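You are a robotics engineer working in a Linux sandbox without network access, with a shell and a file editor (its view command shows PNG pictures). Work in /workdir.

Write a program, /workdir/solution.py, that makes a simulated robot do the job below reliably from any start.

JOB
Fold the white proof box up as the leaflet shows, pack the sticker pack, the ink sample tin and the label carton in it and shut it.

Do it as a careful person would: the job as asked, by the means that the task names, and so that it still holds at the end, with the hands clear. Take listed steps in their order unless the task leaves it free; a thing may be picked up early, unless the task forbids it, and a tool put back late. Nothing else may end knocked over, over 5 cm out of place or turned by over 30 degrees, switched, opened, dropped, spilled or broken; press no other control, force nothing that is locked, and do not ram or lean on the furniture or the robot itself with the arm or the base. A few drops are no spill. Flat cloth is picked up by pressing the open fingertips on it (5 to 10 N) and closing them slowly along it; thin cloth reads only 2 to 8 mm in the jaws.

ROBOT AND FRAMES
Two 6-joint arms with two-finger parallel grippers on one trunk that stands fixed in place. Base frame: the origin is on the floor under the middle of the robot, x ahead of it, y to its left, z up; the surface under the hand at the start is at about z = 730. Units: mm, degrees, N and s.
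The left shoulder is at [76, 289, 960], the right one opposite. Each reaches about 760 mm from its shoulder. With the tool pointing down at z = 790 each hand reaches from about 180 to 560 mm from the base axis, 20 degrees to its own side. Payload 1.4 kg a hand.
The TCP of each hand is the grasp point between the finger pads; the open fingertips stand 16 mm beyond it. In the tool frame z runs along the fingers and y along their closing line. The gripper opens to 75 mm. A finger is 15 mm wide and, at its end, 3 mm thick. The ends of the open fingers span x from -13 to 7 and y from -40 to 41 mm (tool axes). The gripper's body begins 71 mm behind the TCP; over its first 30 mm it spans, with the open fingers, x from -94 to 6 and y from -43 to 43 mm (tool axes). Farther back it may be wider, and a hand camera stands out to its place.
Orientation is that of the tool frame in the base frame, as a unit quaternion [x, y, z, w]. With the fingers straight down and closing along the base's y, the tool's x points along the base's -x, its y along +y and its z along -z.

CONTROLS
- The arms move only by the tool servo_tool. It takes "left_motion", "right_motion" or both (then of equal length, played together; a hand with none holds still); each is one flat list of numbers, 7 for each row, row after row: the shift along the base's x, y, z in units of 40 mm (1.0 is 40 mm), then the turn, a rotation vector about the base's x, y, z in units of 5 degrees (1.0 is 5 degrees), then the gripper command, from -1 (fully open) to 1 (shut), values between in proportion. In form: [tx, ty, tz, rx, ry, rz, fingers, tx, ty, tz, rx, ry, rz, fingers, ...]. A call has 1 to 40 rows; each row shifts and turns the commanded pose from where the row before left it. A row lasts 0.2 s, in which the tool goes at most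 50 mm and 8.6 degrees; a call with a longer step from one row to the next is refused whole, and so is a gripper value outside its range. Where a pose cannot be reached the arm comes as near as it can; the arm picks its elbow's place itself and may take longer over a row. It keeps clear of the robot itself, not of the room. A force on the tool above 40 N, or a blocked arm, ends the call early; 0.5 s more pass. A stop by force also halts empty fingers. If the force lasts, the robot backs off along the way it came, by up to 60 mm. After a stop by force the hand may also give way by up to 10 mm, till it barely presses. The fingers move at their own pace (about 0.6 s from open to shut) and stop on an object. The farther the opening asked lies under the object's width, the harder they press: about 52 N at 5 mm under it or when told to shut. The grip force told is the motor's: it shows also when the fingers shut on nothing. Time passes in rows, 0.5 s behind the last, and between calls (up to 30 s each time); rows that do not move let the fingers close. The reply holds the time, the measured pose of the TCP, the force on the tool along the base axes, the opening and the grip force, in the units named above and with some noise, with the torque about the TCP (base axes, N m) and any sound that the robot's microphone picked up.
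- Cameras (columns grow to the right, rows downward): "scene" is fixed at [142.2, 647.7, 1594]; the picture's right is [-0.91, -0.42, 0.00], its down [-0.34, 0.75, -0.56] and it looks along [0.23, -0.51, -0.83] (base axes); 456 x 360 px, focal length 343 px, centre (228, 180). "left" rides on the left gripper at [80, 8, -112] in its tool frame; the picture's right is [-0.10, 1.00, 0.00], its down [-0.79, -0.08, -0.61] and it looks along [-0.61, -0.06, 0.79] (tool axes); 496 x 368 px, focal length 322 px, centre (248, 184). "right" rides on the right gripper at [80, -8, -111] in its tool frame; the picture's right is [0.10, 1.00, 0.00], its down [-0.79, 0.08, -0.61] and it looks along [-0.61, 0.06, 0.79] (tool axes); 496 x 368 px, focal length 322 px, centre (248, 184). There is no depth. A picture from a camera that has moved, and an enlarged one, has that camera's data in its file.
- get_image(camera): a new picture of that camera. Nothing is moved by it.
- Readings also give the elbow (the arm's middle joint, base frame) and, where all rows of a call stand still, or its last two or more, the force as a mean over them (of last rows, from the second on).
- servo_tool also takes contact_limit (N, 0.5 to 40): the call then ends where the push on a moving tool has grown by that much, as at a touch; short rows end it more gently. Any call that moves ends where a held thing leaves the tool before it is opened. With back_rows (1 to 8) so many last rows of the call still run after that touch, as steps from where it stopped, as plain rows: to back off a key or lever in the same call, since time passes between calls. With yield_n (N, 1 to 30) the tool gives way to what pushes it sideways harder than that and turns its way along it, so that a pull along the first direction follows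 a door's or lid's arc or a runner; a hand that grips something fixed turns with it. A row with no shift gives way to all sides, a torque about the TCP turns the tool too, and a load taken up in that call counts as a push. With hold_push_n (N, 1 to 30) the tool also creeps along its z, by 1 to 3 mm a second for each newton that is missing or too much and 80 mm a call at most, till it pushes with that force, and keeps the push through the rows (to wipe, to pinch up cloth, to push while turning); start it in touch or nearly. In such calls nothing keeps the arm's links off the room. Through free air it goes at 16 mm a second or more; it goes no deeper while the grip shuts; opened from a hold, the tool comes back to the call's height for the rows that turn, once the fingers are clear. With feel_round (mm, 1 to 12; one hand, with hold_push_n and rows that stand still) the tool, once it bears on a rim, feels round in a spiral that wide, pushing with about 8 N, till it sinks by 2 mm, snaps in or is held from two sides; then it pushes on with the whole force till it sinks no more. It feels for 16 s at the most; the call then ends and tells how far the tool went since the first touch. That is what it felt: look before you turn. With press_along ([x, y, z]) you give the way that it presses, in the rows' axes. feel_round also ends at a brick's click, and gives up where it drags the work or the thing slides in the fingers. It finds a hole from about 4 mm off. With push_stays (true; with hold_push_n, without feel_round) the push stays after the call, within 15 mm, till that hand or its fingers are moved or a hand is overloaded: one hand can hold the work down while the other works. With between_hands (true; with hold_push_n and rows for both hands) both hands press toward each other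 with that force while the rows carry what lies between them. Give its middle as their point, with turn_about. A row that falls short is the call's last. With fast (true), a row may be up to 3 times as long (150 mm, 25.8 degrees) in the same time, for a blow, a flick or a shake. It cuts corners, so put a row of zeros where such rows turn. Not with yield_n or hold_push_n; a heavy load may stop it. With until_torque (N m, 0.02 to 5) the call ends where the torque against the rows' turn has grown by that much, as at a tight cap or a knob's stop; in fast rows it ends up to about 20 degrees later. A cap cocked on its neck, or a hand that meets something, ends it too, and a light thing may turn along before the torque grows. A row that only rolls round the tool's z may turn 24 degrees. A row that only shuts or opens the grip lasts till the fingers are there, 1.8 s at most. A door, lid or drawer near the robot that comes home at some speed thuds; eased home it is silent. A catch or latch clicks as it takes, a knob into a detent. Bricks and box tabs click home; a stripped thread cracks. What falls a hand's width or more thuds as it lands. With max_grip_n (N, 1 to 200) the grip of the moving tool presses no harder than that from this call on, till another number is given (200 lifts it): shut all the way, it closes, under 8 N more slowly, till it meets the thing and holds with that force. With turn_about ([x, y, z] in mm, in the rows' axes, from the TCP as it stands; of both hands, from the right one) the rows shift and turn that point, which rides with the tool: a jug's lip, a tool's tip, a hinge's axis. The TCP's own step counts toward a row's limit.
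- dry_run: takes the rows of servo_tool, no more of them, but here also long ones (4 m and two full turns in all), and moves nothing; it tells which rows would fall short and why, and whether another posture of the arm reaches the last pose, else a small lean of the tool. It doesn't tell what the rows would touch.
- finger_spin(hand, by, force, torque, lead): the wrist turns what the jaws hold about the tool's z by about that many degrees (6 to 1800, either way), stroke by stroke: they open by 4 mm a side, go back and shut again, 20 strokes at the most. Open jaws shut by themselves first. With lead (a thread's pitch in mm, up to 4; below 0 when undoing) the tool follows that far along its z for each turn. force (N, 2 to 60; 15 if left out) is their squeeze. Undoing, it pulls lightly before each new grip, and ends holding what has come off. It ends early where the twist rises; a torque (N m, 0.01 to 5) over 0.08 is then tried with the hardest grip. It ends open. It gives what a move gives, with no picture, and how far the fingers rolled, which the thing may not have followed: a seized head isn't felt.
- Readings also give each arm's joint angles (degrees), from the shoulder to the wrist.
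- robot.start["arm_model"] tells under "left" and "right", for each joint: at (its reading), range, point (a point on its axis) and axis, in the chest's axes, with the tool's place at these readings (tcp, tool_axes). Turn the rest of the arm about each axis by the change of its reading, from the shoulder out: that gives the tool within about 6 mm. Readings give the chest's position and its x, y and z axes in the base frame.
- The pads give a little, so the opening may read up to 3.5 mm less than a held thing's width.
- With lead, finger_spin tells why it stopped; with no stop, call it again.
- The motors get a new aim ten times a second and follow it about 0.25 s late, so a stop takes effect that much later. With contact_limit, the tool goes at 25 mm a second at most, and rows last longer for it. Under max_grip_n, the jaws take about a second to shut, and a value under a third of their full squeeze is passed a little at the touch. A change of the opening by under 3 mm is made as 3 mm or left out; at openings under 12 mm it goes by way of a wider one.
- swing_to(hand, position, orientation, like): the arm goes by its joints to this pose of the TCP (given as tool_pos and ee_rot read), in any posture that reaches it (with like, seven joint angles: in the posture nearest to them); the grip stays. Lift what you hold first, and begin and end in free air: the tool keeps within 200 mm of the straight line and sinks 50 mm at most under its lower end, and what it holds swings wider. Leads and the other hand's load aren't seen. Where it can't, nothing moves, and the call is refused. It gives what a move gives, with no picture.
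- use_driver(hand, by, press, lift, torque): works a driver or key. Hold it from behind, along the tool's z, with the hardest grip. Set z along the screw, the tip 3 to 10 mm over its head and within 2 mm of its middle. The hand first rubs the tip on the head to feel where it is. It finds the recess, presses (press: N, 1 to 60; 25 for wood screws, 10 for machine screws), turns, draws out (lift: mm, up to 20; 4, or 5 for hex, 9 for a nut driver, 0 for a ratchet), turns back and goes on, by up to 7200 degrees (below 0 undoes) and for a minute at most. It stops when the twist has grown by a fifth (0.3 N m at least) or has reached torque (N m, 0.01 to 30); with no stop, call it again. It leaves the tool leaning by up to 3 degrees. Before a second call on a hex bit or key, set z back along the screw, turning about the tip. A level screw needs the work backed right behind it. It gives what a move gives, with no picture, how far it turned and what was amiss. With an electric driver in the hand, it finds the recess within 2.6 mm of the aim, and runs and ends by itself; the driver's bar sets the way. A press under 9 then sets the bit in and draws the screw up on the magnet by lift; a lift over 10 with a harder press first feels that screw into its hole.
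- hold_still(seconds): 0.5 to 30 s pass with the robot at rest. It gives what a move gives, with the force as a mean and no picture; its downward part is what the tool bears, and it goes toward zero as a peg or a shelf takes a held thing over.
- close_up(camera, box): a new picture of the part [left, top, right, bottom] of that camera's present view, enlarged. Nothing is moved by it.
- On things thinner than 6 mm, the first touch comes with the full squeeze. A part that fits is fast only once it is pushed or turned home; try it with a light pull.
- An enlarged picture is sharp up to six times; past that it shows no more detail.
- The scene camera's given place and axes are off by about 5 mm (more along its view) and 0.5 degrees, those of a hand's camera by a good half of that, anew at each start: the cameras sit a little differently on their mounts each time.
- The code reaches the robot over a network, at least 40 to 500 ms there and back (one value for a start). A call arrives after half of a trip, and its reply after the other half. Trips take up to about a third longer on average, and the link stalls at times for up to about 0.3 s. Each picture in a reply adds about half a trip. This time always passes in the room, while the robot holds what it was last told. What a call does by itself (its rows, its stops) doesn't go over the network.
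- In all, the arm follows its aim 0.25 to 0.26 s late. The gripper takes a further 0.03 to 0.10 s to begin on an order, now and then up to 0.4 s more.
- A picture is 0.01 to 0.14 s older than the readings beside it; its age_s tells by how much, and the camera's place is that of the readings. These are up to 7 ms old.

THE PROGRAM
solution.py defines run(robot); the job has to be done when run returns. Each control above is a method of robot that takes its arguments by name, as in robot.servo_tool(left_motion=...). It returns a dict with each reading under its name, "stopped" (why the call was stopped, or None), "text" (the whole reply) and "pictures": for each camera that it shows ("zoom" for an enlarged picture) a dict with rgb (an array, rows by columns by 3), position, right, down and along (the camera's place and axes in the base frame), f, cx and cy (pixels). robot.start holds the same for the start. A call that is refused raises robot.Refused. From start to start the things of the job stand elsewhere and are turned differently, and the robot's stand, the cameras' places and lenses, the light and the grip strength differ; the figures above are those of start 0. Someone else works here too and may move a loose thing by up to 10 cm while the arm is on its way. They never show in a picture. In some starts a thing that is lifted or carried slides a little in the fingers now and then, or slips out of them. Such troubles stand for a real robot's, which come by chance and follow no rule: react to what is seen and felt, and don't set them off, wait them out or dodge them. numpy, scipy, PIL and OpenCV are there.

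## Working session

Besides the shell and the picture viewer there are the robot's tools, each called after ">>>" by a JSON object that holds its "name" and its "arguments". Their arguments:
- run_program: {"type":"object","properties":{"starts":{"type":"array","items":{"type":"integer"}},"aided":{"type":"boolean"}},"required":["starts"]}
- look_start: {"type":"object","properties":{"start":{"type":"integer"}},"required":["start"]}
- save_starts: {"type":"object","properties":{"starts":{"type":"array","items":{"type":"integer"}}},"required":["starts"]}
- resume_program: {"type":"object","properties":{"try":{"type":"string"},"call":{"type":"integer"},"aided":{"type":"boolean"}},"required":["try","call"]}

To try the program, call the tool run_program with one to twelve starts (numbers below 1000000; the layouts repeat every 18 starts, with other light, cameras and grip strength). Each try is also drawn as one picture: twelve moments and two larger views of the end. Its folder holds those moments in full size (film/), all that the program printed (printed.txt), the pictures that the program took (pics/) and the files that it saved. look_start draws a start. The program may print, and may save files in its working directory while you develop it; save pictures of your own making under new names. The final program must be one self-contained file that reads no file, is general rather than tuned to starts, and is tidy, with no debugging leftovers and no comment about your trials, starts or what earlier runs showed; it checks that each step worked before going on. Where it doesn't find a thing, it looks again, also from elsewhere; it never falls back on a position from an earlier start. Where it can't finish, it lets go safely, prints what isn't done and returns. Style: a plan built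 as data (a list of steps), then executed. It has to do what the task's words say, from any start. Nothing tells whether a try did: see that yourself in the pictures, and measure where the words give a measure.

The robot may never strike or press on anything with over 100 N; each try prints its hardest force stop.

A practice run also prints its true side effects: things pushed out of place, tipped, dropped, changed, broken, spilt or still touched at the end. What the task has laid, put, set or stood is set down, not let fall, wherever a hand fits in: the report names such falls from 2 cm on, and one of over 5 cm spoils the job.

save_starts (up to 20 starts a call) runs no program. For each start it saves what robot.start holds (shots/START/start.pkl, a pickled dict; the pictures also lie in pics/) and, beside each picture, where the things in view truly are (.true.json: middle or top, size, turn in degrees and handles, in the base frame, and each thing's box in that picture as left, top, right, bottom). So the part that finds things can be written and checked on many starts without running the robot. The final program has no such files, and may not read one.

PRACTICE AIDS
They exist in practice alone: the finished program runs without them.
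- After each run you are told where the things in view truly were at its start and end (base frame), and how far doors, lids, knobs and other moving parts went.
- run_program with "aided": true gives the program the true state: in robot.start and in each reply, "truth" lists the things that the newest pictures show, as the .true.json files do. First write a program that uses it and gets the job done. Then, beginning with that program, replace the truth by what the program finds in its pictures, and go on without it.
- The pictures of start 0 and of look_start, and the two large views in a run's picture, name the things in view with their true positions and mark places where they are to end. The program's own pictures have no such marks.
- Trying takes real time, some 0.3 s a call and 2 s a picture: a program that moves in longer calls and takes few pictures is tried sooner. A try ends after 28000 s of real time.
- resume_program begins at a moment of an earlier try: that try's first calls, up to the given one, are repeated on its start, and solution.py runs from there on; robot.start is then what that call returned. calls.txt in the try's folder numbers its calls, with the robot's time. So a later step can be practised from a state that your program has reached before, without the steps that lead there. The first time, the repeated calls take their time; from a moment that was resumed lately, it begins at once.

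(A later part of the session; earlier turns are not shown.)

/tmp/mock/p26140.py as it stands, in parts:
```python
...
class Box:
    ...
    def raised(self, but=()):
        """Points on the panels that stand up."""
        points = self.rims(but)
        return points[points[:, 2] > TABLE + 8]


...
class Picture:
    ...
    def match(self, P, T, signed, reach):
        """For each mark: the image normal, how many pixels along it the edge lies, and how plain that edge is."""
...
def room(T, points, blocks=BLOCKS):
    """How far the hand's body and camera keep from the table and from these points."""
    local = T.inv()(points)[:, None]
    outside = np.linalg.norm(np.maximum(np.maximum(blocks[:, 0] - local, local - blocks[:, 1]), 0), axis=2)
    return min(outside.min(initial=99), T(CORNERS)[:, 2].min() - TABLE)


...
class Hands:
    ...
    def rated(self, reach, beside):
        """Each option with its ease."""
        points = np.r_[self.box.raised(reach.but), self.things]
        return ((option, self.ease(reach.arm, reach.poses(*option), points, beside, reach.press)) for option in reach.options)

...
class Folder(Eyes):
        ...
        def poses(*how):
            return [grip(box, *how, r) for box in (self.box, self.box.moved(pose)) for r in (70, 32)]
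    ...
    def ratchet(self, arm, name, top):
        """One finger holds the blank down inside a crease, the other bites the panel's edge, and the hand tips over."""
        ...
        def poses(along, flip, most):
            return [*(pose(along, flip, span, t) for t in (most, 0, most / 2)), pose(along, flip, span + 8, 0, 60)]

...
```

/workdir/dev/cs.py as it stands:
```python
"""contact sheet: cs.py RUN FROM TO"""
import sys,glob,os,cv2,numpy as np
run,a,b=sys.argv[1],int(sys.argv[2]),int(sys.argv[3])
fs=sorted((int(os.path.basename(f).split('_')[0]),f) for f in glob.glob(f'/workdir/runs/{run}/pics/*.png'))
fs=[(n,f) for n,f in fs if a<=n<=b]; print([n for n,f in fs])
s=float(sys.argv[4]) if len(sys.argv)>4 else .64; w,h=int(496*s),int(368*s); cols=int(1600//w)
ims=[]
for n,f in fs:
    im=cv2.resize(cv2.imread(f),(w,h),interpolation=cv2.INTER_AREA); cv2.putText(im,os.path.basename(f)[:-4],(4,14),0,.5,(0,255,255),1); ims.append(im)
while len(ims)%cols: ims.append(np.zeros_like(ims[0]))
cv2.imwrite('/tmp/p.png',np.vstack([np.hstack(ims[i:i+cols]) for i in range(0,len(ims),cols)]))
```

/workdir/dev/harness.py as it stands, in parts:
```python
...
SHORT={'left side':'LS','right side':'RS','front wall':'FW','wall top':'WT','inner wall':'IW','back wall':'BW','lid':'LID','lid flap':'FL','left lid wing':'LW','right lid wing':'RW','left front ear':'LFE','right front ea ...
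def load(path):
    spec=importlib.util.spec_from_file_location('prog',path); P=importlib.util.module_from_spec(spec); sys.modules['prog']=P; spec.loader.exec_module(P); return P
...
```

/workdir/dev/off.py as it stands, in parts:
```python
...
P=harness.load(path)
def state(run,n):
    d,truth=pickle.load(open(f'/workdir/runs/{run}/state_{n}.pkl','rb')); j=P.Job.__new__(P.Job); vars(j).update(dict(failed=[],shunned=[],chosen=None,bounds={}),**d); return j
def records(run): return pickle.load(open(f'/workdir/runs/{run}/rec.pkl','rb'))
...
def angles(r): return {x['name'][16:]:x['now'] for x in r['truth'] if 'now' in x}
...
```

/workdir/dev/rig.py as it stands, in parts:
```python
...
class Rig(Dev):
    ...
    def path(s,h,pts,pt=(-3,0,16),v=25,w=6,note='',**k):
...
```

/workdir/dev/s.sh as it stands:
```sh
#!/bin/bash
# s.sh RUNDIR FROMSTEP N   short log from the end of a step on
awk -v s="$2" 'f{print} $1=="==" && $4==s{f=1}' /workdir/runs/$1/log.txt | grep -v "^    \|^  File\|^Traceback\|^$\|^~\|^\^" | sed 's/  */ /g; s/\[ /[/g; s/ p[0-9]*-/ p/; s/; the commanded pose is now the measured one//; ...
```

```bash
cd /workdir && python3 dev/cs.py 111_start154 98 109 >/dev/null; awk '$1=="=="&&$4==5{f=1} $1=="=="&&$4==7{exit} f' runs/111_start154/log.txt | sed 's/  */ /g; s/\[ /[/g' | grep -v travel | sed -n '22,75p' | cut -c1-135
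```

```text
 724 ratchet<fold_up l [97.6 250.7 2.7] miss [-5.5 -1.1 -2.2] w 46.1 F [2. -1. 23.] dq [0.1 0. 0.2 0.9 0.5 0.1]
 725 ratchet<fold_up l [95.6 248.6 4.8] miss [-6.4 -3.2 -3.3] w 43.9 F [1. -0. 24.] dq [0.1 0. 0.5 0.8 0.1 0.2]
 !! 726 ratchet<fold_up stopped in row 15 (left hand): the arm was blocked (hand on something outside); the commanded pose is now the m
 728 ratchet<fold_up l [94.8 247.4 13.1] miss [-2.2 -0.7 -2.8] w 26.0 F [-0. 0. 0.] dq [0. 0. 0. 0.9 0.2 -0.2]
 729 ratchet<fold_up l [104. 249.3 54.9] miss [-1.1 -2.4 -2. ] w 51.0 F [3. 3. -2.] dq [0.2 0.2 0.2 0. -0.1 0.1]
 choose peer<look l [330. 0. -5. 0.] ease 12.0
 choose peer<look l [300. 40. -5. 0.] ease 12.0
 ratchet[20,-1,52] p91-92 t1505 [374.7 196.7 6.5] e[0.6 1.6 -0.2] s0.89 IW=88(94) RW=26(25)
 choose fold_up<attempt l [20. -1. 52.] ease 11.1
 743 ratchet<fold_up l [113.2 256. -1.3] miss [7. 4.1 1. ] w 52.9 F [-0. -0. 19.] dq [-0. -0.3 0. -1.6 0.3 0.1]
 744 ratchet<fold_up l [105.5 255.5 -1.6] miss [3.8 3.6 0.4] w 37.1 F [2. 1. 20.] dq [-0. -0.4 0.4 -1.4 0.5 0.1]
 745 ratchet<fold_up l [105.2 255.7 2.4] miss [3.6 3.8 1. ] w 37.1 F [2. -1. 14.] dq [0. -0.5 0.6 -1.5 0.8 0.4]
 746 ratchet<fold_up l [103.5 254.5 4.4] miss [2.4 2.6 0. ] w 37.1 F [3. -1. 14.] dq [0.2 -0.3 0.6 -1.5 1.1 0.5]
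 747 ratchet<fold_up l [100.8 253.3 5.9] miss [0.7 1.4 -1.4] w 36.9 F [3. -1. 16.] dq [0.2 0. 0.5 -1.1 0.8 0.5]
 748 ratchet<fold_up l [87.5 252.9 9.2] miss [-4.4 1. -5.4] w 36.0 F [4. -1. 11.] dq [0.3 -0.4 0.3 1.7 2.1 0.3]
 750 ratchet<fold_up l [111.9 253.1 66.4] miss [1.8 1.4 8.9] w 61.0 F [-2. 1. -1.] dq [-0. -1.1 -0.4 0.8 0.2 -0.3]
 choose peer<look l [330. 0. -5. 0.] ease 12.0
 choose peer<look l [300. 40. -5. 0.] ease 12.0
 ratchet[20,-1,52] p93-94 t1550 [371.5 195.6 7. ] e[0.5 1.3 -0.5] s0.88 IW=88(94) RW=35(36)
 choose fold_up<attempt l [20. -1. 52.] ease 8.1
 764 ratchet<fold_up l [105. 253. -2.8] miss [0.4 1.1 -1.2] w 49.8 F [-1. 1. 22.] dq [-0. 0.2 -0.2 -0.1 0.3 0.3]
 765 ratchet<fold_up l [90.9 252.2 -2.3] miss [-9.3 0.3 -1. ] w 21.4 F [-1. 0. 23.] dq [-0.1 0.4 -0.3 2.1 0.8 -0. ]
 766 ratchet<fold_up l [89.9 252.9 -0.1] miss [-10.1 1.1 -1.9] w 18.9 F [3. -0. 17.] dq [-0.2 0.3 -0.3 2.3 1. -0.2]
 767 ratchet<fold_up l [89.2 252.1 1. ] miss [-10.3 0.2 -3.6] w 18.6 F [1. 0. 17.] dq [-0. 0.2 -0.1 2.3 1.3 -0. ]
 768 ratchet<fold_up l [87.2 250.7 1.1] miss [-11.5 -1.1 -6.2] w 18.3 F [-0. 0. 20.] dq [-0.2 0.5 -0.3 2.8 0.7 -0.1]
 769 ratchet<fold_up l [82.9 248.7 0.3] miss [-8.1 -3.2 -13.8] w 17.8 F [4. 0. 11.] dq [0.4 0.7 -0.1 2.8 1.6 -0.1]
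 771 ratchet<fold_up l [101.1 252.2 59.6] miss [0.1 0.6 2.5] w 42.8 F [3. 1. -2.] dq [-0.2 0.1 -0.7 0.9 -0.3 -0.3]
 choose peer<look l [330. 0. -5. 0.] ease 12.0
 choose peer<look l [300. 40. -5. 0.] ease 12.0
 ratchet[20,-1,52] p95-96 t1596 [371.3 195.9 7.1] e[0.3 1.7 -0.4] s0.82 IW=88(94) RW=66(67)
 choose fold_up<attempt l [0. -1.] ease 12.0
 785 lay<fold_up l [81.9 234.9 0. ] miss [2.9 3. 0.1] w 74.8 F [0. -1. 22.] dq [-0.2 0.4 -0.8 0.1 0.2 0.1]
 786 lay<fold_up l [52.9 230.8 0.6] miss [2.2 -1.1 -2.7] w 20.2 F [1. -1. 20.] dq [-0.4 1.2 -0.3 -0.8 -1.4 0.6]
 788 lay<fold_up l [79.7 231.2 59.6] miss [0.7 -0.5 2.5] w 74.6 F [1. 1. -2.] dq [0.1 -0.2 -0.2 0.4 -0.1 0.3]
 choose peer<look l [330. 0. -5. 0.] ease 12.0
 choose peer<look l [300. 40. -5. 0.] ease 12.0
 lay[0,-1] p97-98 t1638 [368.8 193.1 9.7] e[-0.4 1.2 -0.3] s0.83 IW=88(94)
 choose fold_up<attempt l [0. 1.] ease 12.0
 802 lay<fold_up l [80.7 230.7 -0.3] miss [1.7 -1.2 -0.1] w 75.0 F [-1. -1. 22.] dq [-0.1 -0.1 0.1 -0.4 -0.5 -0.3]
 803 lay<fold_up l [46.6 222.6 -1.9] miss [-3.7 -9.3 -3.6] w 17.2 F [-2. -0. 24.] dq [0. 0. 0.4 0.5 -2.7 -0.1]
 805 lay<fold_up l [78.1 231.5 60.2] miss [-0.9 -0.1 3.1] w 74.8 F [-1. 0. -2.] dq [-0.2 -0.7 0.2 0.3 -0.3 0.1]
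 choose peer<look l [330. 0. -5. 0.] ease 12.0
 choose peer<look l [255. 40. 10. 0.] ease 12.0
 lay[0,1] p99-100 t1681 [363.5 185.5 14.5] e[0.6 1.6 -0.3] s0.77 IW=88(94) RW=70(70)
 choose fold_up<attempt l [0. 1.] ease 6.9
 819 lay<fold_up l [82.6 231.3 0.8] miss [3.6 -0.6 0.5] w 75.0 F [1. -1. 22.] dq [-0. -0.2 0.3 -1.1 -0.3 -0.1]
 820 lay<fold_up l [45. 222.8 -1.5] miss [-5.3 -9.1 -3.5] w 18.1 F [-2. -0. 23.] dq [-0.3 -0.2 0.7 0.3 -3.2 0. ]
 822 lay<fold_up l [79.7 229.5 60.9] miss [0.8 -2. 3.5] w 74.6 F [1. -0. -2.] dq [0.2 -0.5 -0.2 0.6 -0.2 -0.2]
 choose peer<look l [330. 0. 10. 20.] ease 12.0
 choose peer<look l [255. 40. 10. 0.] ease 12.0
 lay[0,1] p101-102 t1724 [354.5 174.7 19.5] e[-1.7 1.7 -0.5] s0.82 IW=88(94)
 route lay 1/1 [354.5 174.7 19.5] -> [380. 180. 15.] 0s
 choose bring<fold_up l [1. 0. 1. 0.] ease 12.0
 836 carry<bring l [92.5 -1.4 36.1] miss [0.7 -1.5 2.6] w 2.2 F [0. 0. 1.] dq [0.1 -0.5 0.1 -0.2 0. -0. ]
```

View /tmp/p.png

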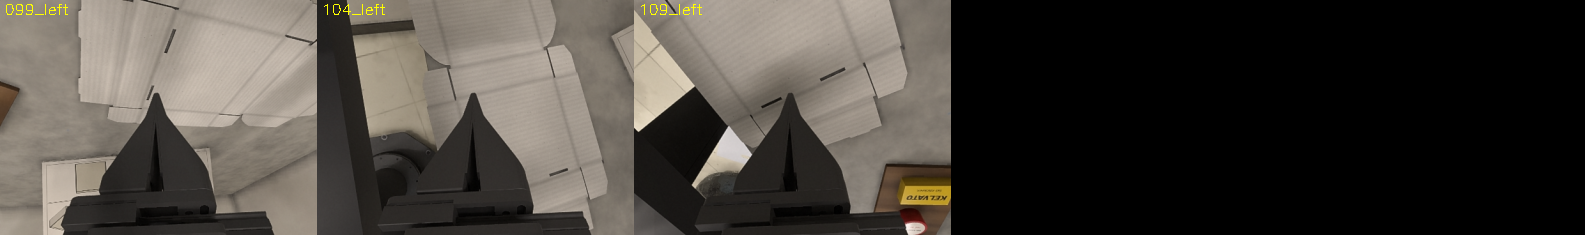

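```bash
cd /workdir && python3 dev/cs.py 111_start154 772 895 >/dev/null; awk '$1=="=="&&$4==5{f=1} $1=="=="&&$4==7{exit} f' runs/111_start154/log.txt | sed 's/  */ /g; s/\[ /[/g' | grep -v "travel\|peer" | sed -n '62,82p' | cut -c1-135
```

```text
 carry[1,0,1,0] p103-103 t1745 [387.9 174. 14.9] e[1. 0. 0.2] s0.83 IW=88(94)
 choose fold_up<attempt l [0. 1.] ease 12.0
 845 lay<fold_up l [79.6 230.3 -0.3] miss [0.6 -1.6 -3.9] w 74.8 F [-2. -1. 21.] dq [0.1 0.6 -0. -0.7 -0.3 0.2]
 !! 846 lay<fold_up stopped in row 11 (left hand): the force on the tool passed its limit at 40 N (the readings are from after the stop
 848 lay<fold_up l [72.3 230.5 13.8] miss [0.4 0.3 0.3] w 56.2 F [-0. 0. -0.] dq [0. 0. 0. -0.1 0.1 -0.1]
 850 lay<fold_up l [76.1 231.2 60.4] miss [-2.8 0.6 -0.4] w 75.0 F [-0. 1. -2.] dq [-0.1 -0.3 0.6 -0.1 -0.1 -0.2]
 lay[0,1] p104-105 t1783 [385.2 171.8 17. ] e[1. 1.2 -0.3] s0.80 IW=88(94)
 choose fold_up<attempt l [20. 1.] ease 9.4
 861 lay<fold_up l [78.8 249.6 -0.1] miss [-0.2 -2.3 -1.3] w 75.0 F [1. -0. 23.] dq [0.2 0.1 0.1 -0.2 -0.4 0.2]
 862 lay<fold_up l [49.7 246.3 -2.2] miss [-0.6 -5.7 -5.1] w 19.2 F [-5. -2. 24.] dq [0.1 0.7 0.7 -1.9 -1.7 0.1]
 864 lay<fold_up l [78.9 250.6 59.6] miss [-0.1 -1.1 1.3] w 74.8 F [-0. -0. -3.] dq [-0. -0. -0.4 0.7 -0.4 0. ]
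 lay[20,1] p106-107 t1822 [383.4 169.8 18.6] e[-0.8 1.9 -0.3] s0.87 IW=88(94) RW=90(90)
== 872 t1822 6 fold the right wing of the lid
 choose fold_up<attempt l [-20. 1. 40.] ease 10.7
 875 ratchet<fold_up l [19.7 321.8 -1.7] miss [-0.3 1. -0.7] w 56.3 F [-2. -1. 29.] dq [-0. 0.1 0.1 -0.3 0.3 0.2]
 876 ratchet<fold_up l [20.1 316.8 -2.1] miss [0.2 0.5 -1.3] w 47.1 F [-0. 6. 27.] dq [-0.4 0.2 0. -0.3 -0.5 -0.2]
 877 ratchet<fold_up l [20.6 316.5 2. ] miss [0.7 0.4 -0.9] w 46.5 F [1. 3. 26.] dq [-0.2 0.5 -0.6 0.4 -0.2 -0. ]
 878 ratchet<fold_up l [21. 314.9 5.8] miss [1.1 -0.7 -0.4] w 46.0 F [-1. 2. 27.] dq [0.2 0.2 -0.3 0.1 0.1 0.2]
 879 ratchet<fold_up l [20.5 313.6 8.4] miss [0.6 -0.9 -1. ] w 45.4 F [-1. 2. 25.] dq [0. 0.2 -0.1 -0.1 -0.3 -0. ]
 880 ratchet<fold_up l [22.1 314.5 15.9] miss [2.2 4.9 1. ] w 32.2 F [-5. 5. 22.] dq [-0.5 -0.4 0.7 -1.6 1.2 0.9]
 882 ratchet<fold_up l [18.5 321.8 58.7] miss [-1.5 1.2 0.6] w 57.3 F [-2. -0. -1.] dq [-0.1 0. -0.1 0.4 0.3 0.1]
```

View /tmp/p.png

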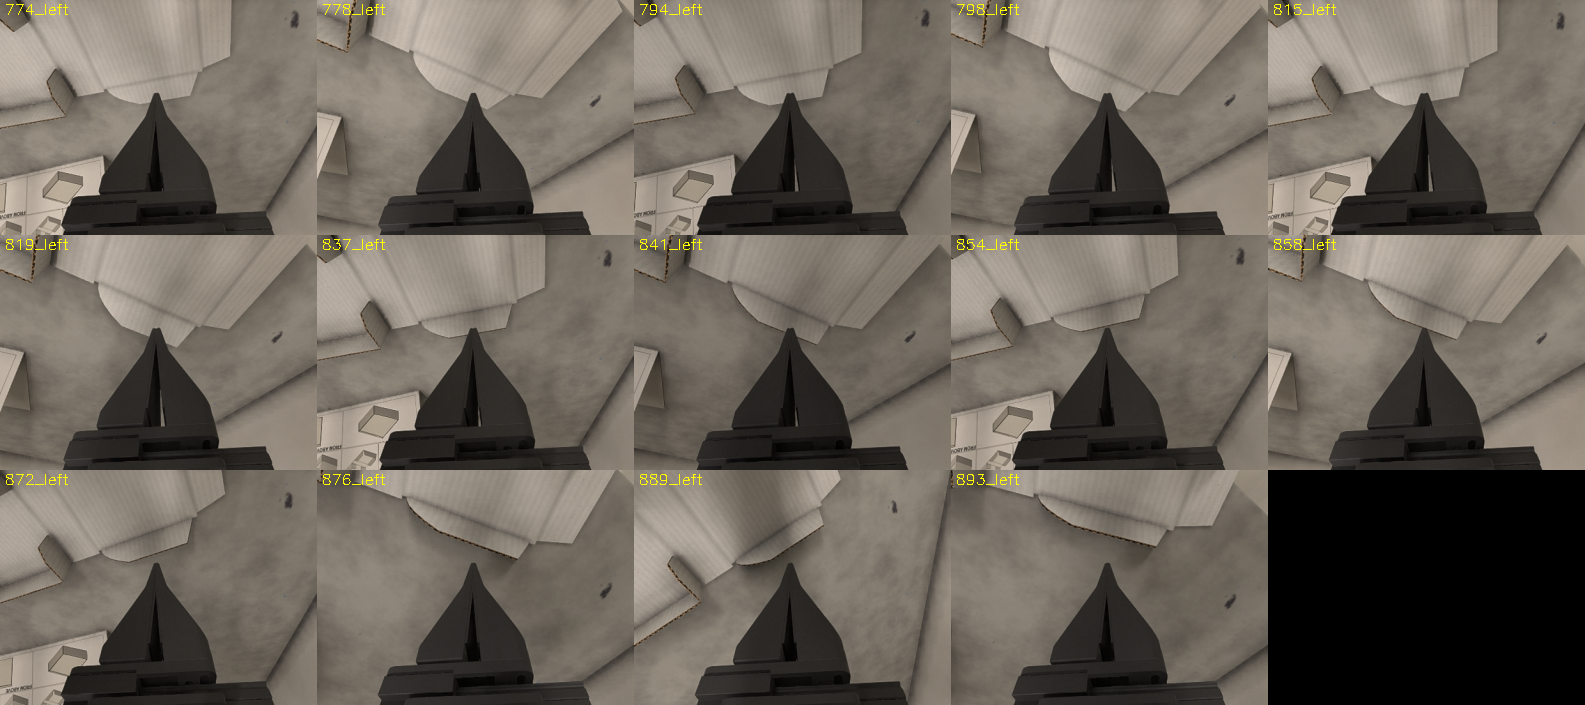

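```bash
cd /workdir && cat dev/off.py | head -40; grep -n "def angles" -A12 dev/harness.py; grep -n "SHORT\[k\]" dev/harness.py | cut -c1-260
```

```text
"""import in a script: P = current sources, state(run,n) -> Job without a robot"""
import sys,os,glob,pickle,numpy as np
sys.path.insert(0,'/workdir/dev'); import harness
from harness import SHORT
os.makedirs('/tmp/mock',exist_ok=True)
code='\n\n'.join(open(f).read() for f in sorted(glob.glob('/workdir/src/[0-9]*.py'))); path=f'/tmp/mock/p{os.getpid()}.py'; open(path,'w').write(code)
P=harness.load(path)
def state(run,n):
    d,truth=pickle.load(open(f'/workdir/runs/{run}/state_{n}.pkl','rb')); j=P.Job.__new__(P.Job); vars(j).update(dict(failed=[],shunned=[],chosen=None,bounds={}),**d); return j
def records(run): return pickle.load(open(f'/workdir/runs/{run}/rec.pkl','rb'))
def picture(j,r):
    for a in j.arms: a.q=r['q'][a.hand]; a.opening=r['w'][a.hand]; a.error=r['err'][a.hand]
    arm=j.left if r['cam']=='left' else j.right
    return P.Picture(arm,r['pic'],P.silhouette(arm,j.other(arm)))
def angles(r): return {x['name'][16:]:x['now'] for x in r['truth'] if 'now' in x}
def overlay(box,pic,camera=None,k=1.5):
    import cv2
    old=pic.camera
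    if camera is not None: pic.camera=camera
    im=cv2.resize(np.ascontiguousarray(pic.rgb[:,:,::-1]),None,fx=k,fy=k,interpolation=cv2.INTER_CUBIC)
    Q,T,panel,signed=P.marks(box,pic)
    for p in pic.pixels(Q): cv2.circle(im,tuple(np.int32(np.clip((p+.5)*k,-99,9999))),1,(0,0,255),-1)
    pic.camera=old; return im
def sheet(ims,c=2):
    import cv2
    while len(ims)%c: ims.append(ims[0]*0)
    cv2.imwrite('/tmp/p.png',np.vstack([np.hstack(ims[i:i+c]) for i in range(0,len(ims),c)]))
20:    def angles(s): return {k:s.truth['white proof box '+k]['now'] for k in SHORT if 'white proof box '+k in s.fresh}
21-    def __getattr__(s,k):
22-        f=getattr(s.r,k)
23-        def g(**a):
24-            if s.n>1750: raise RuntimeError('too long')
25-            s.n+=1; r=f(**a); s.t=r.get('time',s.t)
26-            if k in('get_image','close_up'):
27-                s.take(r); j=s.job
28-                s.rec.append(dict(n=s.n,cam=a['camera'],pic=list(r['pictures'].values())[0],truth=r.get('truth'),q={x.hand:x.q.copy() for x in j.arms},w={x.hand:x.opening for x in j.arms},err={x.hand:x.error.copy() for x in j.arms},pose=j.box.pose.copy(),angle=dict(j.box.angle)))
29-            elif k=='dry_run':
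30-                if 'would fall short' in r['text']: s.say('dry',r['text'][:170],v=1)
31-            else:
32-                ex=[l[:170] for l in r['text'].split('\n') if l and not l.startswith(('time','left_','right_','chest','left joints allow','right joints allow','stops so','head pan')) and (l not in s.seen or 'hardest' not in l)]; s.seen|=set(r['text'].split('\n'))&{l for l in r['text'].split('\n') if 'hardest' in l}
121:    tap.say('  T',tap.n,note,f'p{len(tap.rec)-1}',tp,*[f'{SHORT[k]}={v:.0f}' for k,v in ta.items() if (SHORT[k] in keys.split() if keys else abs(v)>2)])
```

```bash
cd /workdir && python3 - <<'E'
import sys; sys.path.insert(0,'dev')
from off import *
R=records('111_start154')
for i in range(95,114): a=angles(R[i]); print(i,R[i]['n'],{SHORT[k]:round(v) for k,v in a.items() if 'wing' in k or 'flap' in k})
# clearance of hand to the right wing in the flap's ratchet
j=state('111_start154',872); print(j.box.angle)
reach=P.Job.ratchet.reach(j,j.left,'lid flap',104)
pts=np.r_[j.box.raised(['lid flap']),j.things]
for o,e in j.rated(reach,P.NOBODY):
    print(o,round(e,1),[round(P.room(T,pts),1) for T in reach.poses(*o)]) if e>0 else 0
E
grep -h "ratchet.*FL=" runs/11[01]_*/log.txt | sed 's/  */ /g' | awk '{print $1}' | sort | uniq -c; grep -n "parts that move" -r runs/111_start154/*.txt | head -1 | cut -c1-10
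```

```text
95 775 {'RW': 67, 'LW': 97, 'FL': 0}
96 779 {'RW': 67, 'LW': 97, 'FL': 0}
97 792 {'RW': 70, 'FL': 0, 'LW': 97}
98 796 {'RW': 70, 'LW': 97, 'FL': 0}
99 809 {'RW': 70, 'FL': 0, 'LW': 97}
100 813 {'RW': 70, 'FL': 0, 'LW': 97}
101 826 {'RW': 70, 'LW': 97, 'FL': 0}
102 830 {'RW': 70, 'FL': 0, 'LW': 97}
103 841 {'LW': 97, 'RW': 70}
104 854 {'RW': 69, 'FL': 0, 'LW': 97}
105 858 {'RW': 69, 'FL': 0, 'LW': 97}
106 868 {'RW': 90, 'FL': 0, 'LW': 97}
107 872 {'RW': 90, 'FL': 0, 'LW': 97}
108 886 {'FL': 18, 'LW': 97, 'RW': 72}
109 890 {'FL': 18, 'LW': 97, 'RW': 72}
110 907 {'FL': 36, 'LW': 97, 'RW': 72}
111 911 {'FL': 36, 'LW': 97, 'RW': 72}
112 928 {'FL': 60, 'LW': 97, 'RW': 72}
113 932 {'FL': 60, 'LW': 97, 'RW': 72}
{'left side': np.float64(89.24033177785084), 'right side': np.float64(89.85831256239383), 'left front ear': np.float64(89.80008575572809), 'right front ear': np.float64(90.06269735345505), 'left back ear': np.float64(89.5546389063962), 'right back ear': np.float64(89.95207859262864), 'front wall': np.float64(91.09584997673647), 'wall top': np.float64(87.11990583661594), 'inner wall': np.float64(87.59649298648222), 'back wall': np.float64(-2.607427163544107), 'lid': np.float64(2.8314366815553225), 'lid flap': np.float64(-0.5656023651869933), 'left lid wing': np.float64(98.78610610579146), 'right lid wing': np.float64(89.61586687779182)}
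(-20, 1, 40) 10.7 [np.float64(13.7), np.float64(46.3), np.float64(34.6), np.float64(99.0)]
(-20, 1, 46) 4.3 [np.float64(7.3), np.float64(46.3), np.float64(32.0), np.float64(99.0)]
(0, 1, 40) 3.4 [np.float64(13.7), np.float64(46.3), np.float64(34.6), np.float64(99.0)]
(0, 1, 46) 3.4 [np.float64(7.3), np.float64(46.3), np.float64(32.0), np.float64(99.0)]
      3 ratchet[-20,1,40]
      6 ratchet[20,1,46]
     40 ratchet[20,1,52]
```

```bash
cd /workdir && python3 - <<'E'
import sys; sys.path.insert(0,'dev')
import glob,re,pickle
from harness import SHORT
for run in sorted(glob.glob('runs/11[01]_*')):
    R=pickle.load(open(run+'/rec.pkl','rb')); out=[]; step=0
    for l in open(run+'/log.txt'):
        if l.startswith('=='):
            w=l.split(); step=int(w[3])+1 if w[3].isdigit() else step
            if step in(6,7): out.append('|')
        m=re.match(r'\s*(lay|roll|ratchet)\[(.*?)\] p\d+-(\d+)',l)
        if m and step in(5,6):
            key='left lid wing' if step==5 else 'right lid wing'
            a={x['name'][16:]:x['now'] for x in R[int(m[3])]['truth'] if 'now' in x}
            out.append(('' if m[1]=='ratchet' else m[1][0].upper()+'('+m[2]+')')+'%.0f'%a.get(key,-1))
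    a={}
    for r in R[:-1]:
        b={x['name'][16:]:x['now'] for x in r['truth'] if 'now' in x}
        if 5<b.get('back wall',0)<60: a.update(b)
    print(run[5:],*out,'end %.0f %.0f'%(a.get('left lid wing',-1),a.get('right lid wing',-1)))
E
```

```text
110_start129 22 39 49 R(-20,1,131)76 L(-20,1)86 | 21 46 R(20,1,152)92 | end 79 92
110_start132 11 38 56 R(0,1,140)82 L(0,1)92 | 6 12 37 67 L(0,-1)71 L(0,-1)86 | end 92 86
110_start133 21 39 66 L(20,-1)86 | 8 29 61 R(0,-1,143)86 L(0,-1)89 | end 86 89
110_start134 25 45 72 L(20,1)93 | 23 51 R(0,-1,152)92 | end 93 92
110_start135 16 40 61 R(-20,1,134)78 L(-20,1)90 | 29 66 L(0,1)83 L(0,1)95 | end 90 95
110_start136 25 51 R(20,1,128)74 L(20,-1)89 | 15 42 54 R(0,1,137)82 L(0,-1)84 L(0,-1)94 | end 88 94
110_start137 0 9 27 36 60 R(20,-1,134)78 L(20,-1)88 | 6 7 29 57 R(20,-1,152)91 | end 88 90
110_start138 13 30 45 R(20,1,128)74 L(20,1)85 | 21 46 54 R(-20,-1,149)89 | end 85 89
110_start141 12 30 46 R(20,1,131)77 L(20,1)92 | 6 29 60 R(-20,-1,152)91 | end 92 91
110_start142 26 45 R(20,1,128)74 L(20,-1)84 L(20,-1)96 | 9 31 67 L(0,-1)80 L(0,-1)94 | end 96 94
110_start146 9 30 32 59 R(20,-1,134)78 L(20,-1)83 L(20,-1)93 | 4 28 66 R(20,-1,143)86 L(0,-1)88 | end 93 76
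110_start147 20 39 51 R(-20,1,134)78 L(-20,1)92 | 28 55 R(20,1,152)92 | end 92 91
111_start129 21 39 61 R(-20,1,137)80 L(-20,1)96 | 17 43 55 R(0,-1,152)90 L(0,1)96 | end 96 96
111_start146 5 11 29 57 R(20,1,131)76 L(20,1)90 | 7 33 67 L(0,-1)86 L(0,-1)100 | end 90 100
111_start148 6 22 39 61 R(20,1,128)75 L(20,1)92 | 0 3 6 10 29 66 R(-20,-1,149)89 L(0,-1)93 | end 92 93
111_start149 21 42 54 R(20,-1,137)80 L(20,-1)94 | 5 18 43 65 R(0,1,149)90 L(0,-1)90 L(0,-1)99 | end 94 99
111_start151 11 28 58 R(20,1,128)75 L(20,-1)96 | 8 29 62 R(-20,-1,149)90 L(0,-1)97 | end 95 96
111_start153 25 44 68 L(-20,1)77 L(-20,1)102 | 14 39 56 R(20,1,149)89 L(0,1)97 | end 102 96
111_start154 21 40 66 L(20,-1)97 | 2 25 36 67 L(0,-1)70 L(0,1)70 L(0,1)70 L(0,1)69 L(20,1)90 | end 97 73
111_start155 0 0 3 8 35 66 L(20,-1)69 L(20,-1)69 L(20,-1)71 L(20,-1)80 L(20,-1)97 | 8 32 67 R(20,-1,143)86 L(0,-1)96 | end 97 96
111_start157 10 32 62 R(20,-1,137)80 L(20,-1)95 | 6 10 31 60 R(20,1,149)90 L(0,-1)96 | end 94 96
111_start158 22 41 63 R(0,1,134)78 L(0,1)94 | 8 34 68 L(0,1)90 L(0,1)101 | end 94 100
111_start160 22 40 66 L(0,1)97 | 2 29 66 L(0,1)80 L(0,1)98 | end 97 98
111_start161 21 37 61 R(-20,1,128)75 L(20,1)96 | 11 32 68 L(0,-1)76 L(0,-1)98 | end 96 98
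```

```bash
cd /workdir && W=140 bash dev/s.sh 111_start151 9 60 | tail -n +29 | head -14; for r in runs/11[01]_*; do echo -n "$(basename $r) "; W=170 bash dev/s.sh $(basename $r) 9 80 | grep -A6 "SIGHT" | head -7 | sed -E 's/.*R\[ ?(-?[0-9.]+) +([0-9.]+) ?\].*LID=([0-9]+)( FL=([0-9]+))?.*/\1,\2:L\3F\5/' | cut -c1-24 | tr '\n' ' '; echo; done
```

```text
 route hold2 2/2 [379 100 3.2] -> [380 140 0.] 0s
 carry[0,25,-1,-20] p158 [382 123 1.7] s0.73
 route hold2 2/2 [382 123 1.7] -> [380 140 0.] 0s
 carry[0,25,-1,-20] p159 [377 144 -0.3] s0.67
 carry[0,25,-1,-20] p161 [378 142 -0.4] s0.77
 T 1201 HOLD off0 (90, -55) [338 150.4][338 150.4] R[-87 36.1] w23 lid51 p162 [-4 -0 -0 ] BW=46
 T 1209 [91 84.2][122 53.3] R[-86 36.7] w22 lid51 p163 [-4 -0 -0 ] BW=61 LID=56
 T 1214 [73 82.5][104 52 ] R[-89 33.3] w23 lid51 p164 [-5 -8 -0 ] BW=66 LID=59
 T 1219 [49 71.2][79 40.2] R[-92 33.] w23 lid51 p165 [-4 -12 -0 ] BW=84 LID=63 FL=48
 T 1224 [51 70 ][82 38.8] R[-92 32.9] w23 lid51 p166 [-4 -12 -0 ] BW=83 LID=64 FL=48
 T 1228 [50 68.4][84 41.4] R[-92 32.9] w23 lid51 p167 [-4 -12 -0 ] BW=85 LID=63 FL=48
 T 1230 [46 64.7][82 40.2] R[-92 32.9] w23 lid51 p168 [-4 -12 -0 ] BW=86 LID=70 FL=48
 T 1232 [46 64.4][82 39.8] R[-92 33.2] w23 lid51 p169 [-4 -12 -0 ] BW=86 LID=70 FL=48
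 T 1243 SIGHT felt68 [50 62.9][86 38.5] R[-105 254.1] w0 lid69 p171 [-5 -9 -1 ] BW=85 LID=73 FL=48
110_start129 -73,257.7:L40F64 PRINT Once more, since t == 1094 trouble  lower_lid[45] p143 [467  lower_lid[45] p145 [468  T 1117 HOLD off0 (90, - -87,37.4:L21F 
110_start132 -55,254.3:L66F64 -81,96.3:L67F68 -74,88.1:L67F90 -67,85.3:L68F105 -67,77.3:L72F109 -69,63.9:L77F112 -69,56.7:L79F113 
110_start133 -82,259:L66F66 -81,95.7:L66F67 -73,87.2:L67F91 -68,85.4:L68F102 -67,76:L71F108 -68,68.2:L75F111 -68,55.3:L79F112 
110_start134 -61,254.8:L65F66 -81,98.5:L65F66 -72,90.3:L65F88 -67,86.4:L66F101 -67,77.3:L70F106 -68,68.3:L74F107 -70,55.6:L79F107 
110_start135 -55,254.8:L65F66 -80,97.4:L66F67 -73,90.2:L66F84 -66,88.4:L66F99 -66,79.9:L71F103 -68,66.3:L76F107 -69,51.1:L81F105 
110_start136 -62,254:L64F60 -82,97.9:L66F64 -74,90.7:L66F87 -68,88:L77F83 -68,82.6:L80F76 -68,78.9:L80F74 -68,75.9:L81F73 
110_start137 -106,254.2:L61F63 -78,109:L61F64 -70,100.8:L62F88 -65,95.9:L62F101 -66,89.4:L67F104 -69,69.4:L73F106 -71,57.3:L80F105 
110_start138 -83,258.9:L67F61 -82,93.4:L67F66 -74,86:L67F85 -68,82.9:L68F100 -68,74.6:L73F104 -69,63.6:L77F104 -70,56.5:L80F102 
110_start141 -83,252.9:L60F59 -79,112.3:L60F62 -71,102.4:L61F86 -63,100:L61F104 -64,91.8:L66F110 -69,71.7:L71F106 -73,55.7:L81F103 
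110_start142 -80,253.6:L62F66 -78,106.3:L63F68 -72,99.1:L64F84 -65,93.3:L66F100 -65,87.4:L76F94 -70,67.4:L81F95 -71,57.1:L88F90 
110_start146 -84,256:L40F65 -65,135.9:L40F65 -59,124.6:L40F65 -53,124.7:L40F65 -55,117.2:L41F65 -66,87:L41F65 -71,57.2:L41F65 
110_start147 -76,255.7:L67F60 -83,95.5:L68F62 -75,82.9:L69F87 -68,81.3:L69F104 -68,72.:L72F111 -69,62:L75F110 -71,53.2:L79F108 
111_start129 -77,253.7:L66F64 -81,95:L67F69 -74,86.9:L67F89 -68,85.2:L67F102 -68,77.3:L70F108 -68,62.8:L77F110 -69,55.4:L78F110 
111_start146 -85,253.8:L63F66 -80,101.9:L63F67 -71,94.5:L64F89 -66,90.3:L65F101 -68,81.1:L69F105 -69,69.2:L74F107 -70,54.2:L79F109 
111_start148 -85,252.7:L67F66 -81,93.6:L68F68 -73,85.5:L68F91 -68,83.8:L68F103 -67,75.4:L73F109 -68,65.9:L76F111 -68,56.5:L79F112 
111_start149 -57,253.7:L63F67 -82,103.8:L63F72 -71,94.9:L64F96 -65,94.4:L65F110 -65,84.1:L68F116 -69,66:L75F117 -70,55.3:L80F118 
111_start151 -84,253.3:L64F65 -80,99.8:L66F71 -73,92:L69F88 -67,91.7:L75F94 -67,82.5:L82F69 -68,70.2:L85F58 -70,59.2:L88F34 
111_start153 -59,256.4:L68F67 -81,90.3:L67F70 -74,81.7:L67F92 -67,80.3:L67F105 -67,70.3:L72F109 -70,60.7:L76F108 -72,55.6:L82F103 
111_start154 -63,251.1:L66F60 -82,92.8:L67F67 -75,84.7:L69F86 -70,81.1:L70F99 -70,74.1:L73F102 -71,60.7:L78F106 -72,53.:L81F106 
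111_start155 -107,257.4:L64F59 -81,100.8:L65F65 -72,90.8:L65F90 -67,90.2:L66F100 -68,80.7:L70F105 -69,66.1:L75F107 -70,55.1:L79F107 
111_start157 -83,254:L61F64 -78,109.2:L61F67 -70,100.6:L62F90 -65,98.1:L62F101 -64,91.4:L65F107 -68,72.1:L71F107 -72,55.8:L80F103 
111_start158 -78,255.2:L65F67 -81,96.6:L65F72 -73,89.9:L66F90 -67,86.2:L66F104 -66,76:L70F108 -68,67.4:L74F110 -71,53.4:L80F106 
111_start160 -78,255.1:L66F66 -82,94.1:L66F69 -73,87.8:L66F91 -68,85.3:L67F102 -68,77.:L72F110 -69,61.6:L77F110 -70,56.6:L78F109 
111_start161 -83,255.2:L61F60 -78,106.9:L65F64 -74,99.5:L65F82 -67,98:L74F87 -67,90:L76F84 -68,81.3:L80F80 -68,77.4:L80F79 
```

```bash
cd /workdir && for r in runs/11[01]_*; do echo -n "$(basename $r | sed s/_start/-/) "; W=170 bash dev/s.sh $(basename $r) 9 80 | grep -B1 -A4 "SIGHT" | head -6 | python3 -c "
import sys,re
o=[]
for l in sys.stdin:
    m=re.search(r'\[ ?(-?[\d.]+) +([\d.]+) ?\]\[ ?(-?[\d.]+) +([\d.]+) ?\] R.*lid(\d+) p\d+ \[ ?(\S+) +(\S+) .*BW=(\d+) LID=(\d+)',l)
    if m: o.append(f'r{m[3]} e{m[7]} W{m[8]} {int(m[8])+int(m[9])-90-int(m[5]):+d}')
print(' | '.join(o))
"; done
```

```text
110-129 r83 e-14 W92 +27 | r86 e-13 W91 -26
110-132 r84 e-0 W91 +50 | r86 e0 W91 +1 | r85 e0 W91 +2 | r85 e-0 W91 +1 | r84 e-0 W91 +1 | r85 e-0 W91 +1
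110-133 r83 e-1 W91 +51 | r86 e0 W90 +0 | r85 e0 W90 +0 | r84 e-0 W90 +0 | r85 e-0 W90 +0 | r84 e-0 W90 -1
110-134 r82 e-4 W90 +45 | r86 e-2 W90 +0 | r86 e-2 W90 +0 | r84 e-3 W90 -1 | r83 e-3 W90 -1 | r84 e-3 W90 -1
110-135 r83 e-3 W90 +51 | r86 e-1 W90 +0 | r86 e-1 W90 +1 | r85 e-1 W90 +0 | r85 e-1 W90 -1 | r85 e-1 W90 +0
110-136 r82 e-7 W90 +46 | r86 e-2 W90 -1 | r87 e-2 W90 +1 | r84 e-2 W90 +0 | r87 e-2 W86 +6 | r89 e-0 W86 +5
110-137 r82 e-0 W91 +46 | r86 e2 W91 +0 | r86 e2 W91 +0 | r84 e0 W91 +0 | r84 e0 W91 -1 | r84 e0 W91 +0
110-138 r82 e-3 W90 +53 | r86 e-0 W90 +0 | r86 e-0 W90 +0 | r85 e-0 W90 -1 | r85 e-0 W90 -1 | r85 e-0 W90 +0
110-141 r83 e-4 W90 +45 | r86 e-1 W90 -1 | r86 e-1 W90 -1 | r84 e-1 W90 -1 | r85 e-1 W90 -2 | r85 e-1 W90 -1
110-142 r82 e-8 W91 +51 | r86 e-2 W91 +1 | r86 e-2 W91 +2 | r84 e-2 W91 +2 | r85 e-2 W89 +1 | r88 e-1 W86 +4
110-146 r83 e-10 W92 +27 | r85 e-10 W91 -10 | r83 e-12 W91 -10 | r78 e-20 W91 -11 | r81 e-20 W91 -12 | r83 e-20 W91 -15
110-147 r83 e-2 W90 +51 | r86 e-0 W90 +0 | r86 e-0 W90 +1 | r84 e-0 W90 +1 | r84 e-0 W90 +0 | r85 e-0 W90 -1
111-129 r81 e-6 W91 +51 | r86 e-1 W91 +1 | r86 e-1 W90 +1 | r83 e-1 W90 +0 | r83 e-1 W90 -1 | r84 e-1 W91 -1
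111-146 r84 e0 W91 +49 | r86 e1 W91 +0 | r86 e1 W91 +0 | r85 e0 W91 +0 | r85 e0 W91 +0 | r85 e0 W91 +0
111-148 r83 e0 W90 +52 | r86 e1 W90 +0 | r85 e1 W90 +1 | r85 e1 W90 +0 | r85 e1 W90 -1 | r85 e1 W90 +0
111-149 r82 e-10 W91 +49 | r86 e-5 W91 +1 | r86 e-5 W91 +1 | r84 e-5 W90 +0 | r84 e-5 W90 +0 | r84 e-5 W90 -1
111-151 r83 e-8 W90 +49 | r86 e-3 W90 +0 | r85 e-3 W90 +2 | r84 e-3 W88 +2 | r86 e-3 W85 +4 | r90 e1 W86 +8
111-153 r83 e-0 W91 +54 | r85 e0 W91 +1 | r85 e0 W91 +0 | r83 e-1 W90 -2 | r83 e-1 W90 -3 | r83 e-1 W90 -2
111-154 r73 e-15 W91 +52 | r86 e-1 W91 +0 | r86 e-1 W91 +1 | r85 e-1 W91 +2 | r85 e-1 W90 +1 | r86 e-1 W90 +0
111-155 r83 e-0 W91 +49 | r86 e1 W91 +0 | r85 e0 W91 +1 | r84 e0 W91 +0 | r84 e0 W91 +0 | r84 e0 W91 +0
111-157 r82 e-5 W90 +46 | r86 e-0 W90 -1 | r86 e-0 W90 -1 | r85 e-0 W90 -1 | r84 e-0 W90 -2 | r85 e-0 W90 -3
111-158 r83 e-1 W90 +50 | r86 e0 W90 +0 | r85 e-0 W90 +0 | r84 e-0 W90 +0 | r84 e-0 W90 -1 | r84 e-0 W90 -1
111-160 r81 e-6 W91 +52 | r85 e-1 W91 +1 | r85 e-1 W91 +1 | r84 e-2 W91 +0 | r84 e-2 W91 +0 | r84 e-2 W91 +1
111-161 r83 e-6 W90 +45 | r86 e-3 W90 -1 | r85 e-2 W90 +3 | r83 e-2 W90 +2 | r86 e-2 W85 +5 | r89 e0 W86 +4
```

```bash
cd /workdir && W=140 bash dev/s.sh 111_start151 9 90 | tail -n +43 | head -30; python3 dev/cs.py 111_start151 1050 1100 >/dev/null
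```

```text
 T 1250 [49 62.6][85 38.2] R[-91 92.2] w0 lid69 p172 [-5 -9 -0 ] BW=85 LID=74 FL=57
 T 1255 [46 62.8][83 38.5] R[-77 80.2] w0 lid70 p173 [-4 -5 -0 ] BW=86 LID=80 FL=72
 T 1259 [50 60.4][88 37.1] R[-72 78.6] w0 lid71 p174 [-3 0 -0 ] BW=86 LID=81 FL=74
 T 1265 [50 59.5][89 39 ] R[-69 76.8] w0 lid75 p175 [-3 2 -0 ] BW=86 LID=81 FL=73
 T 1271 [50 59.3][89 40.8] R[-69 74.2] w0 lid78 p176 [-3 2 -0 ] BW=86 LID=81 FL=73
 T 1275 [51 54.2][92 37.9] R[-71 56.6] w0 lid80 p177 [-2 7 -0 ] BW=87 LID=88 FL=48
 press_lid[90,-30] p179 [379 138 -0.5] s0 BW=52(52) LID=55(54) FL=38(39)
PRINT Once more, since the lid does not stay shut
== 1295 trouble
st):
RuntimeError: enough
end 1295 t2694
```

View /tmp/p.png

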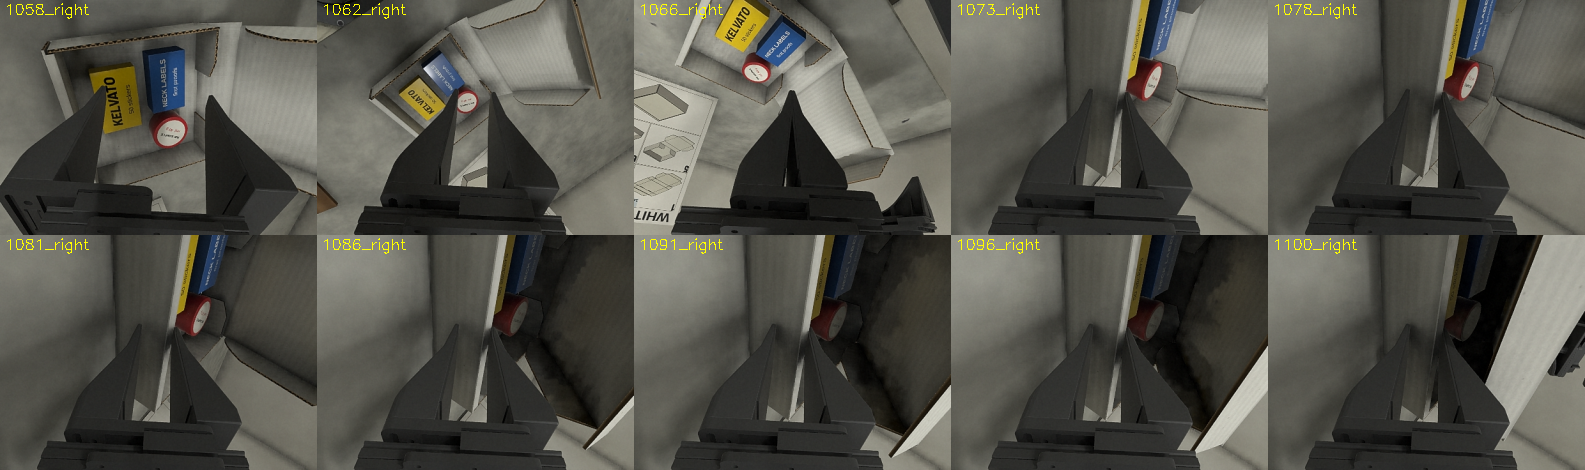

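```bash
cd /workdir && grep -n "def drive" -A32 dev/harness.py | cut -c1-220; cat build.py; cat dev/x_shut.py | head -30 | cut -c1-200; ls runs/111_start151 runs/111_start161 runs/110_start136 | grep state | tr '\n' ' '
```

```text
87:def drive(P,robot,go,resume=None,cls='Job'):
88-    tap=Tap(robot); instrument(P,tap); C=getattr(P,cls)
89-    if isinstance(resume,list):
90-        def off(r):
91-            d=pickle.load(open(f'/workdir/runs/{r[0]}/state_{r[1]}.pkl','rb'))[0]
92-            return sum(np.abs(a.q-np.array(robot.start[a.hand+'_joint angles'])[P.JOINTS]).sum() for a in d['arms'])
93-        resume=min(resume,key=off); tap.say('resume',resume,'off %.1f'%off(resume))
94-    if resume:
95-        j=C.__new__(C); d,tap.truth=pickle.load(open(f'/workdir/runs/{resume[0]}/state_{resume[1]}.pkl','rb')); vars(j).update(dict(failed=[],shunned=[],chosen=None,bounds={}),**d); j.robot=tap; tap.n=resume[1]
96-        for a in j.arms: a.push=getattr(a,'push',())
97-        if len(resume)>2:
98-            r=pickle.load(open(f'/workdir/runs/{resume[0]}/rec.pkl','rb'))[resume[2]]; j.box=P.Box(*r['after']); tap.n=r['n']; tap.job=j
99-            for a in j.arms: a.read(robot.start); a.width=a.opening
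100-            for a in j.arms: j.anchor(a)
101-    else:
102-        j=C(tap); pickle.dump({k:v for k,v in robot.start.items()},open('start.pkl','wb'))
103-    tap.job=j
104-    try: go(j,tap)
105-    except Exception: tap.say(traceback.format_exc()[-600:])
106-    finally: pickle.dump(tap.rec,open('rec.pkl','wb')); tap.say('end',tap.n,f't{tap.t:.0f}')
107-def steps(P,j,tap,first,last=99,most=2):
108-    def troubled(*a):
109-        tap.say('PRINT',*a); mark(tap,'trouble'); tap.troubles=vars(tap).get('troubles',0)+1
110-        if tap.troubles>most: raise RuntimeError('enough')
111-    P.print=troubled
112-    for i,(what,*how) in list(enumerate(P.PLAN))[first:last]:
113-        j.attempt(*how)
114-        if i==0: tap.say('blank',j.box.pose,tap.pose(),'edge',j.edge,'pics',len(tap.rec))
115-        mark(tap,f'{i} {what}')
116-    j.leave()
117-def truth(j,tap,arm,note='',keys=None):
118-    """a picture only for the sake of the truth"""
119-    tap.get_image(camera=arm.hand); ta=tap.angles(); tp=tap.pose()
"""build.py            -> solution.py, self-contained
   build.py FILE       -> development stub that runs FILE's go(j, tap) on a snapshot of the sources"""
import glob,sys,os
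code='\n\n'.join(open(f).read() for f in sorted(glob.glob('/workdir/src/[0-9]*.py')))
if len(sys.argv)==1:
    open('/workdir/solution.py','w').write(code)
else:
    os.makedirs('/workdir/dev/built',exist_ok=True)
    path='/workdir/dev/built/prog_%03d.py'%len(glob.glob('/workdir/dev/built/prog_*.py')); open(path,'w').write(code)
    open('/workdir/solution.py','w').write(f"import sys; sys.path.insert(0,'/workdir/dev')\nfrom harness import *\nP=load('{path}')\nfrom prog import *\n"+open(sys.argv[1]).read())
def run(robot): drive(P,robot,go,('088_start13',1344))
def go(j,tap):
    wait,settle=Job.wait,Job.settle
    def where(j):
        B=j.box.frame().inv(); l,r=j.arms
        return f"{B(l.true()(tip(-1,l.opening)))[1:]}{B(l.true()(tip(1,l.opening)))[1:]} R{B(r.true()(tip()))[1:]} lid{j.box.angle['lid']:.0f}"
    def wait2(j,s):
        wait(j,s)
        if s>=5: truth(j,tap,j.right,caller()+where(j),'BW LID FL')
    def settle2(j,arm,*p,**k):
        settle(j,arm,*p,**k)
        if k.get('gain')==.6: truth(j,tap,j.right,where(j),'BW LID FL')
    Job.wait=wait2; Job.settle=settle2
    j.shut(); j.leave(); mark(tap,'shut')
state_1077.pkl state_115.pkl state_1222.pkl state_200.pkl state_315.pkl state_430.pkl state_662.pkl state_744.pkl state_859.pkl state_937.pkl state_989.pkl state_1096.pkl state_1157.pkl state_118.pkl state_1295.pkl state_204.pkl state_330.pkl state_458.pkl state_624.pkl state_710.pkl state_814.pkl state_853.pkl state_905.pkl state_989.pkl state_1000.pkl state_118.pkl state_1181.pkl state_230.pkl state_332.pkl state_446.pkl state_610.pkl state_709.pkl state_801.pkl state_866.pkl state_917.pkl 
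```

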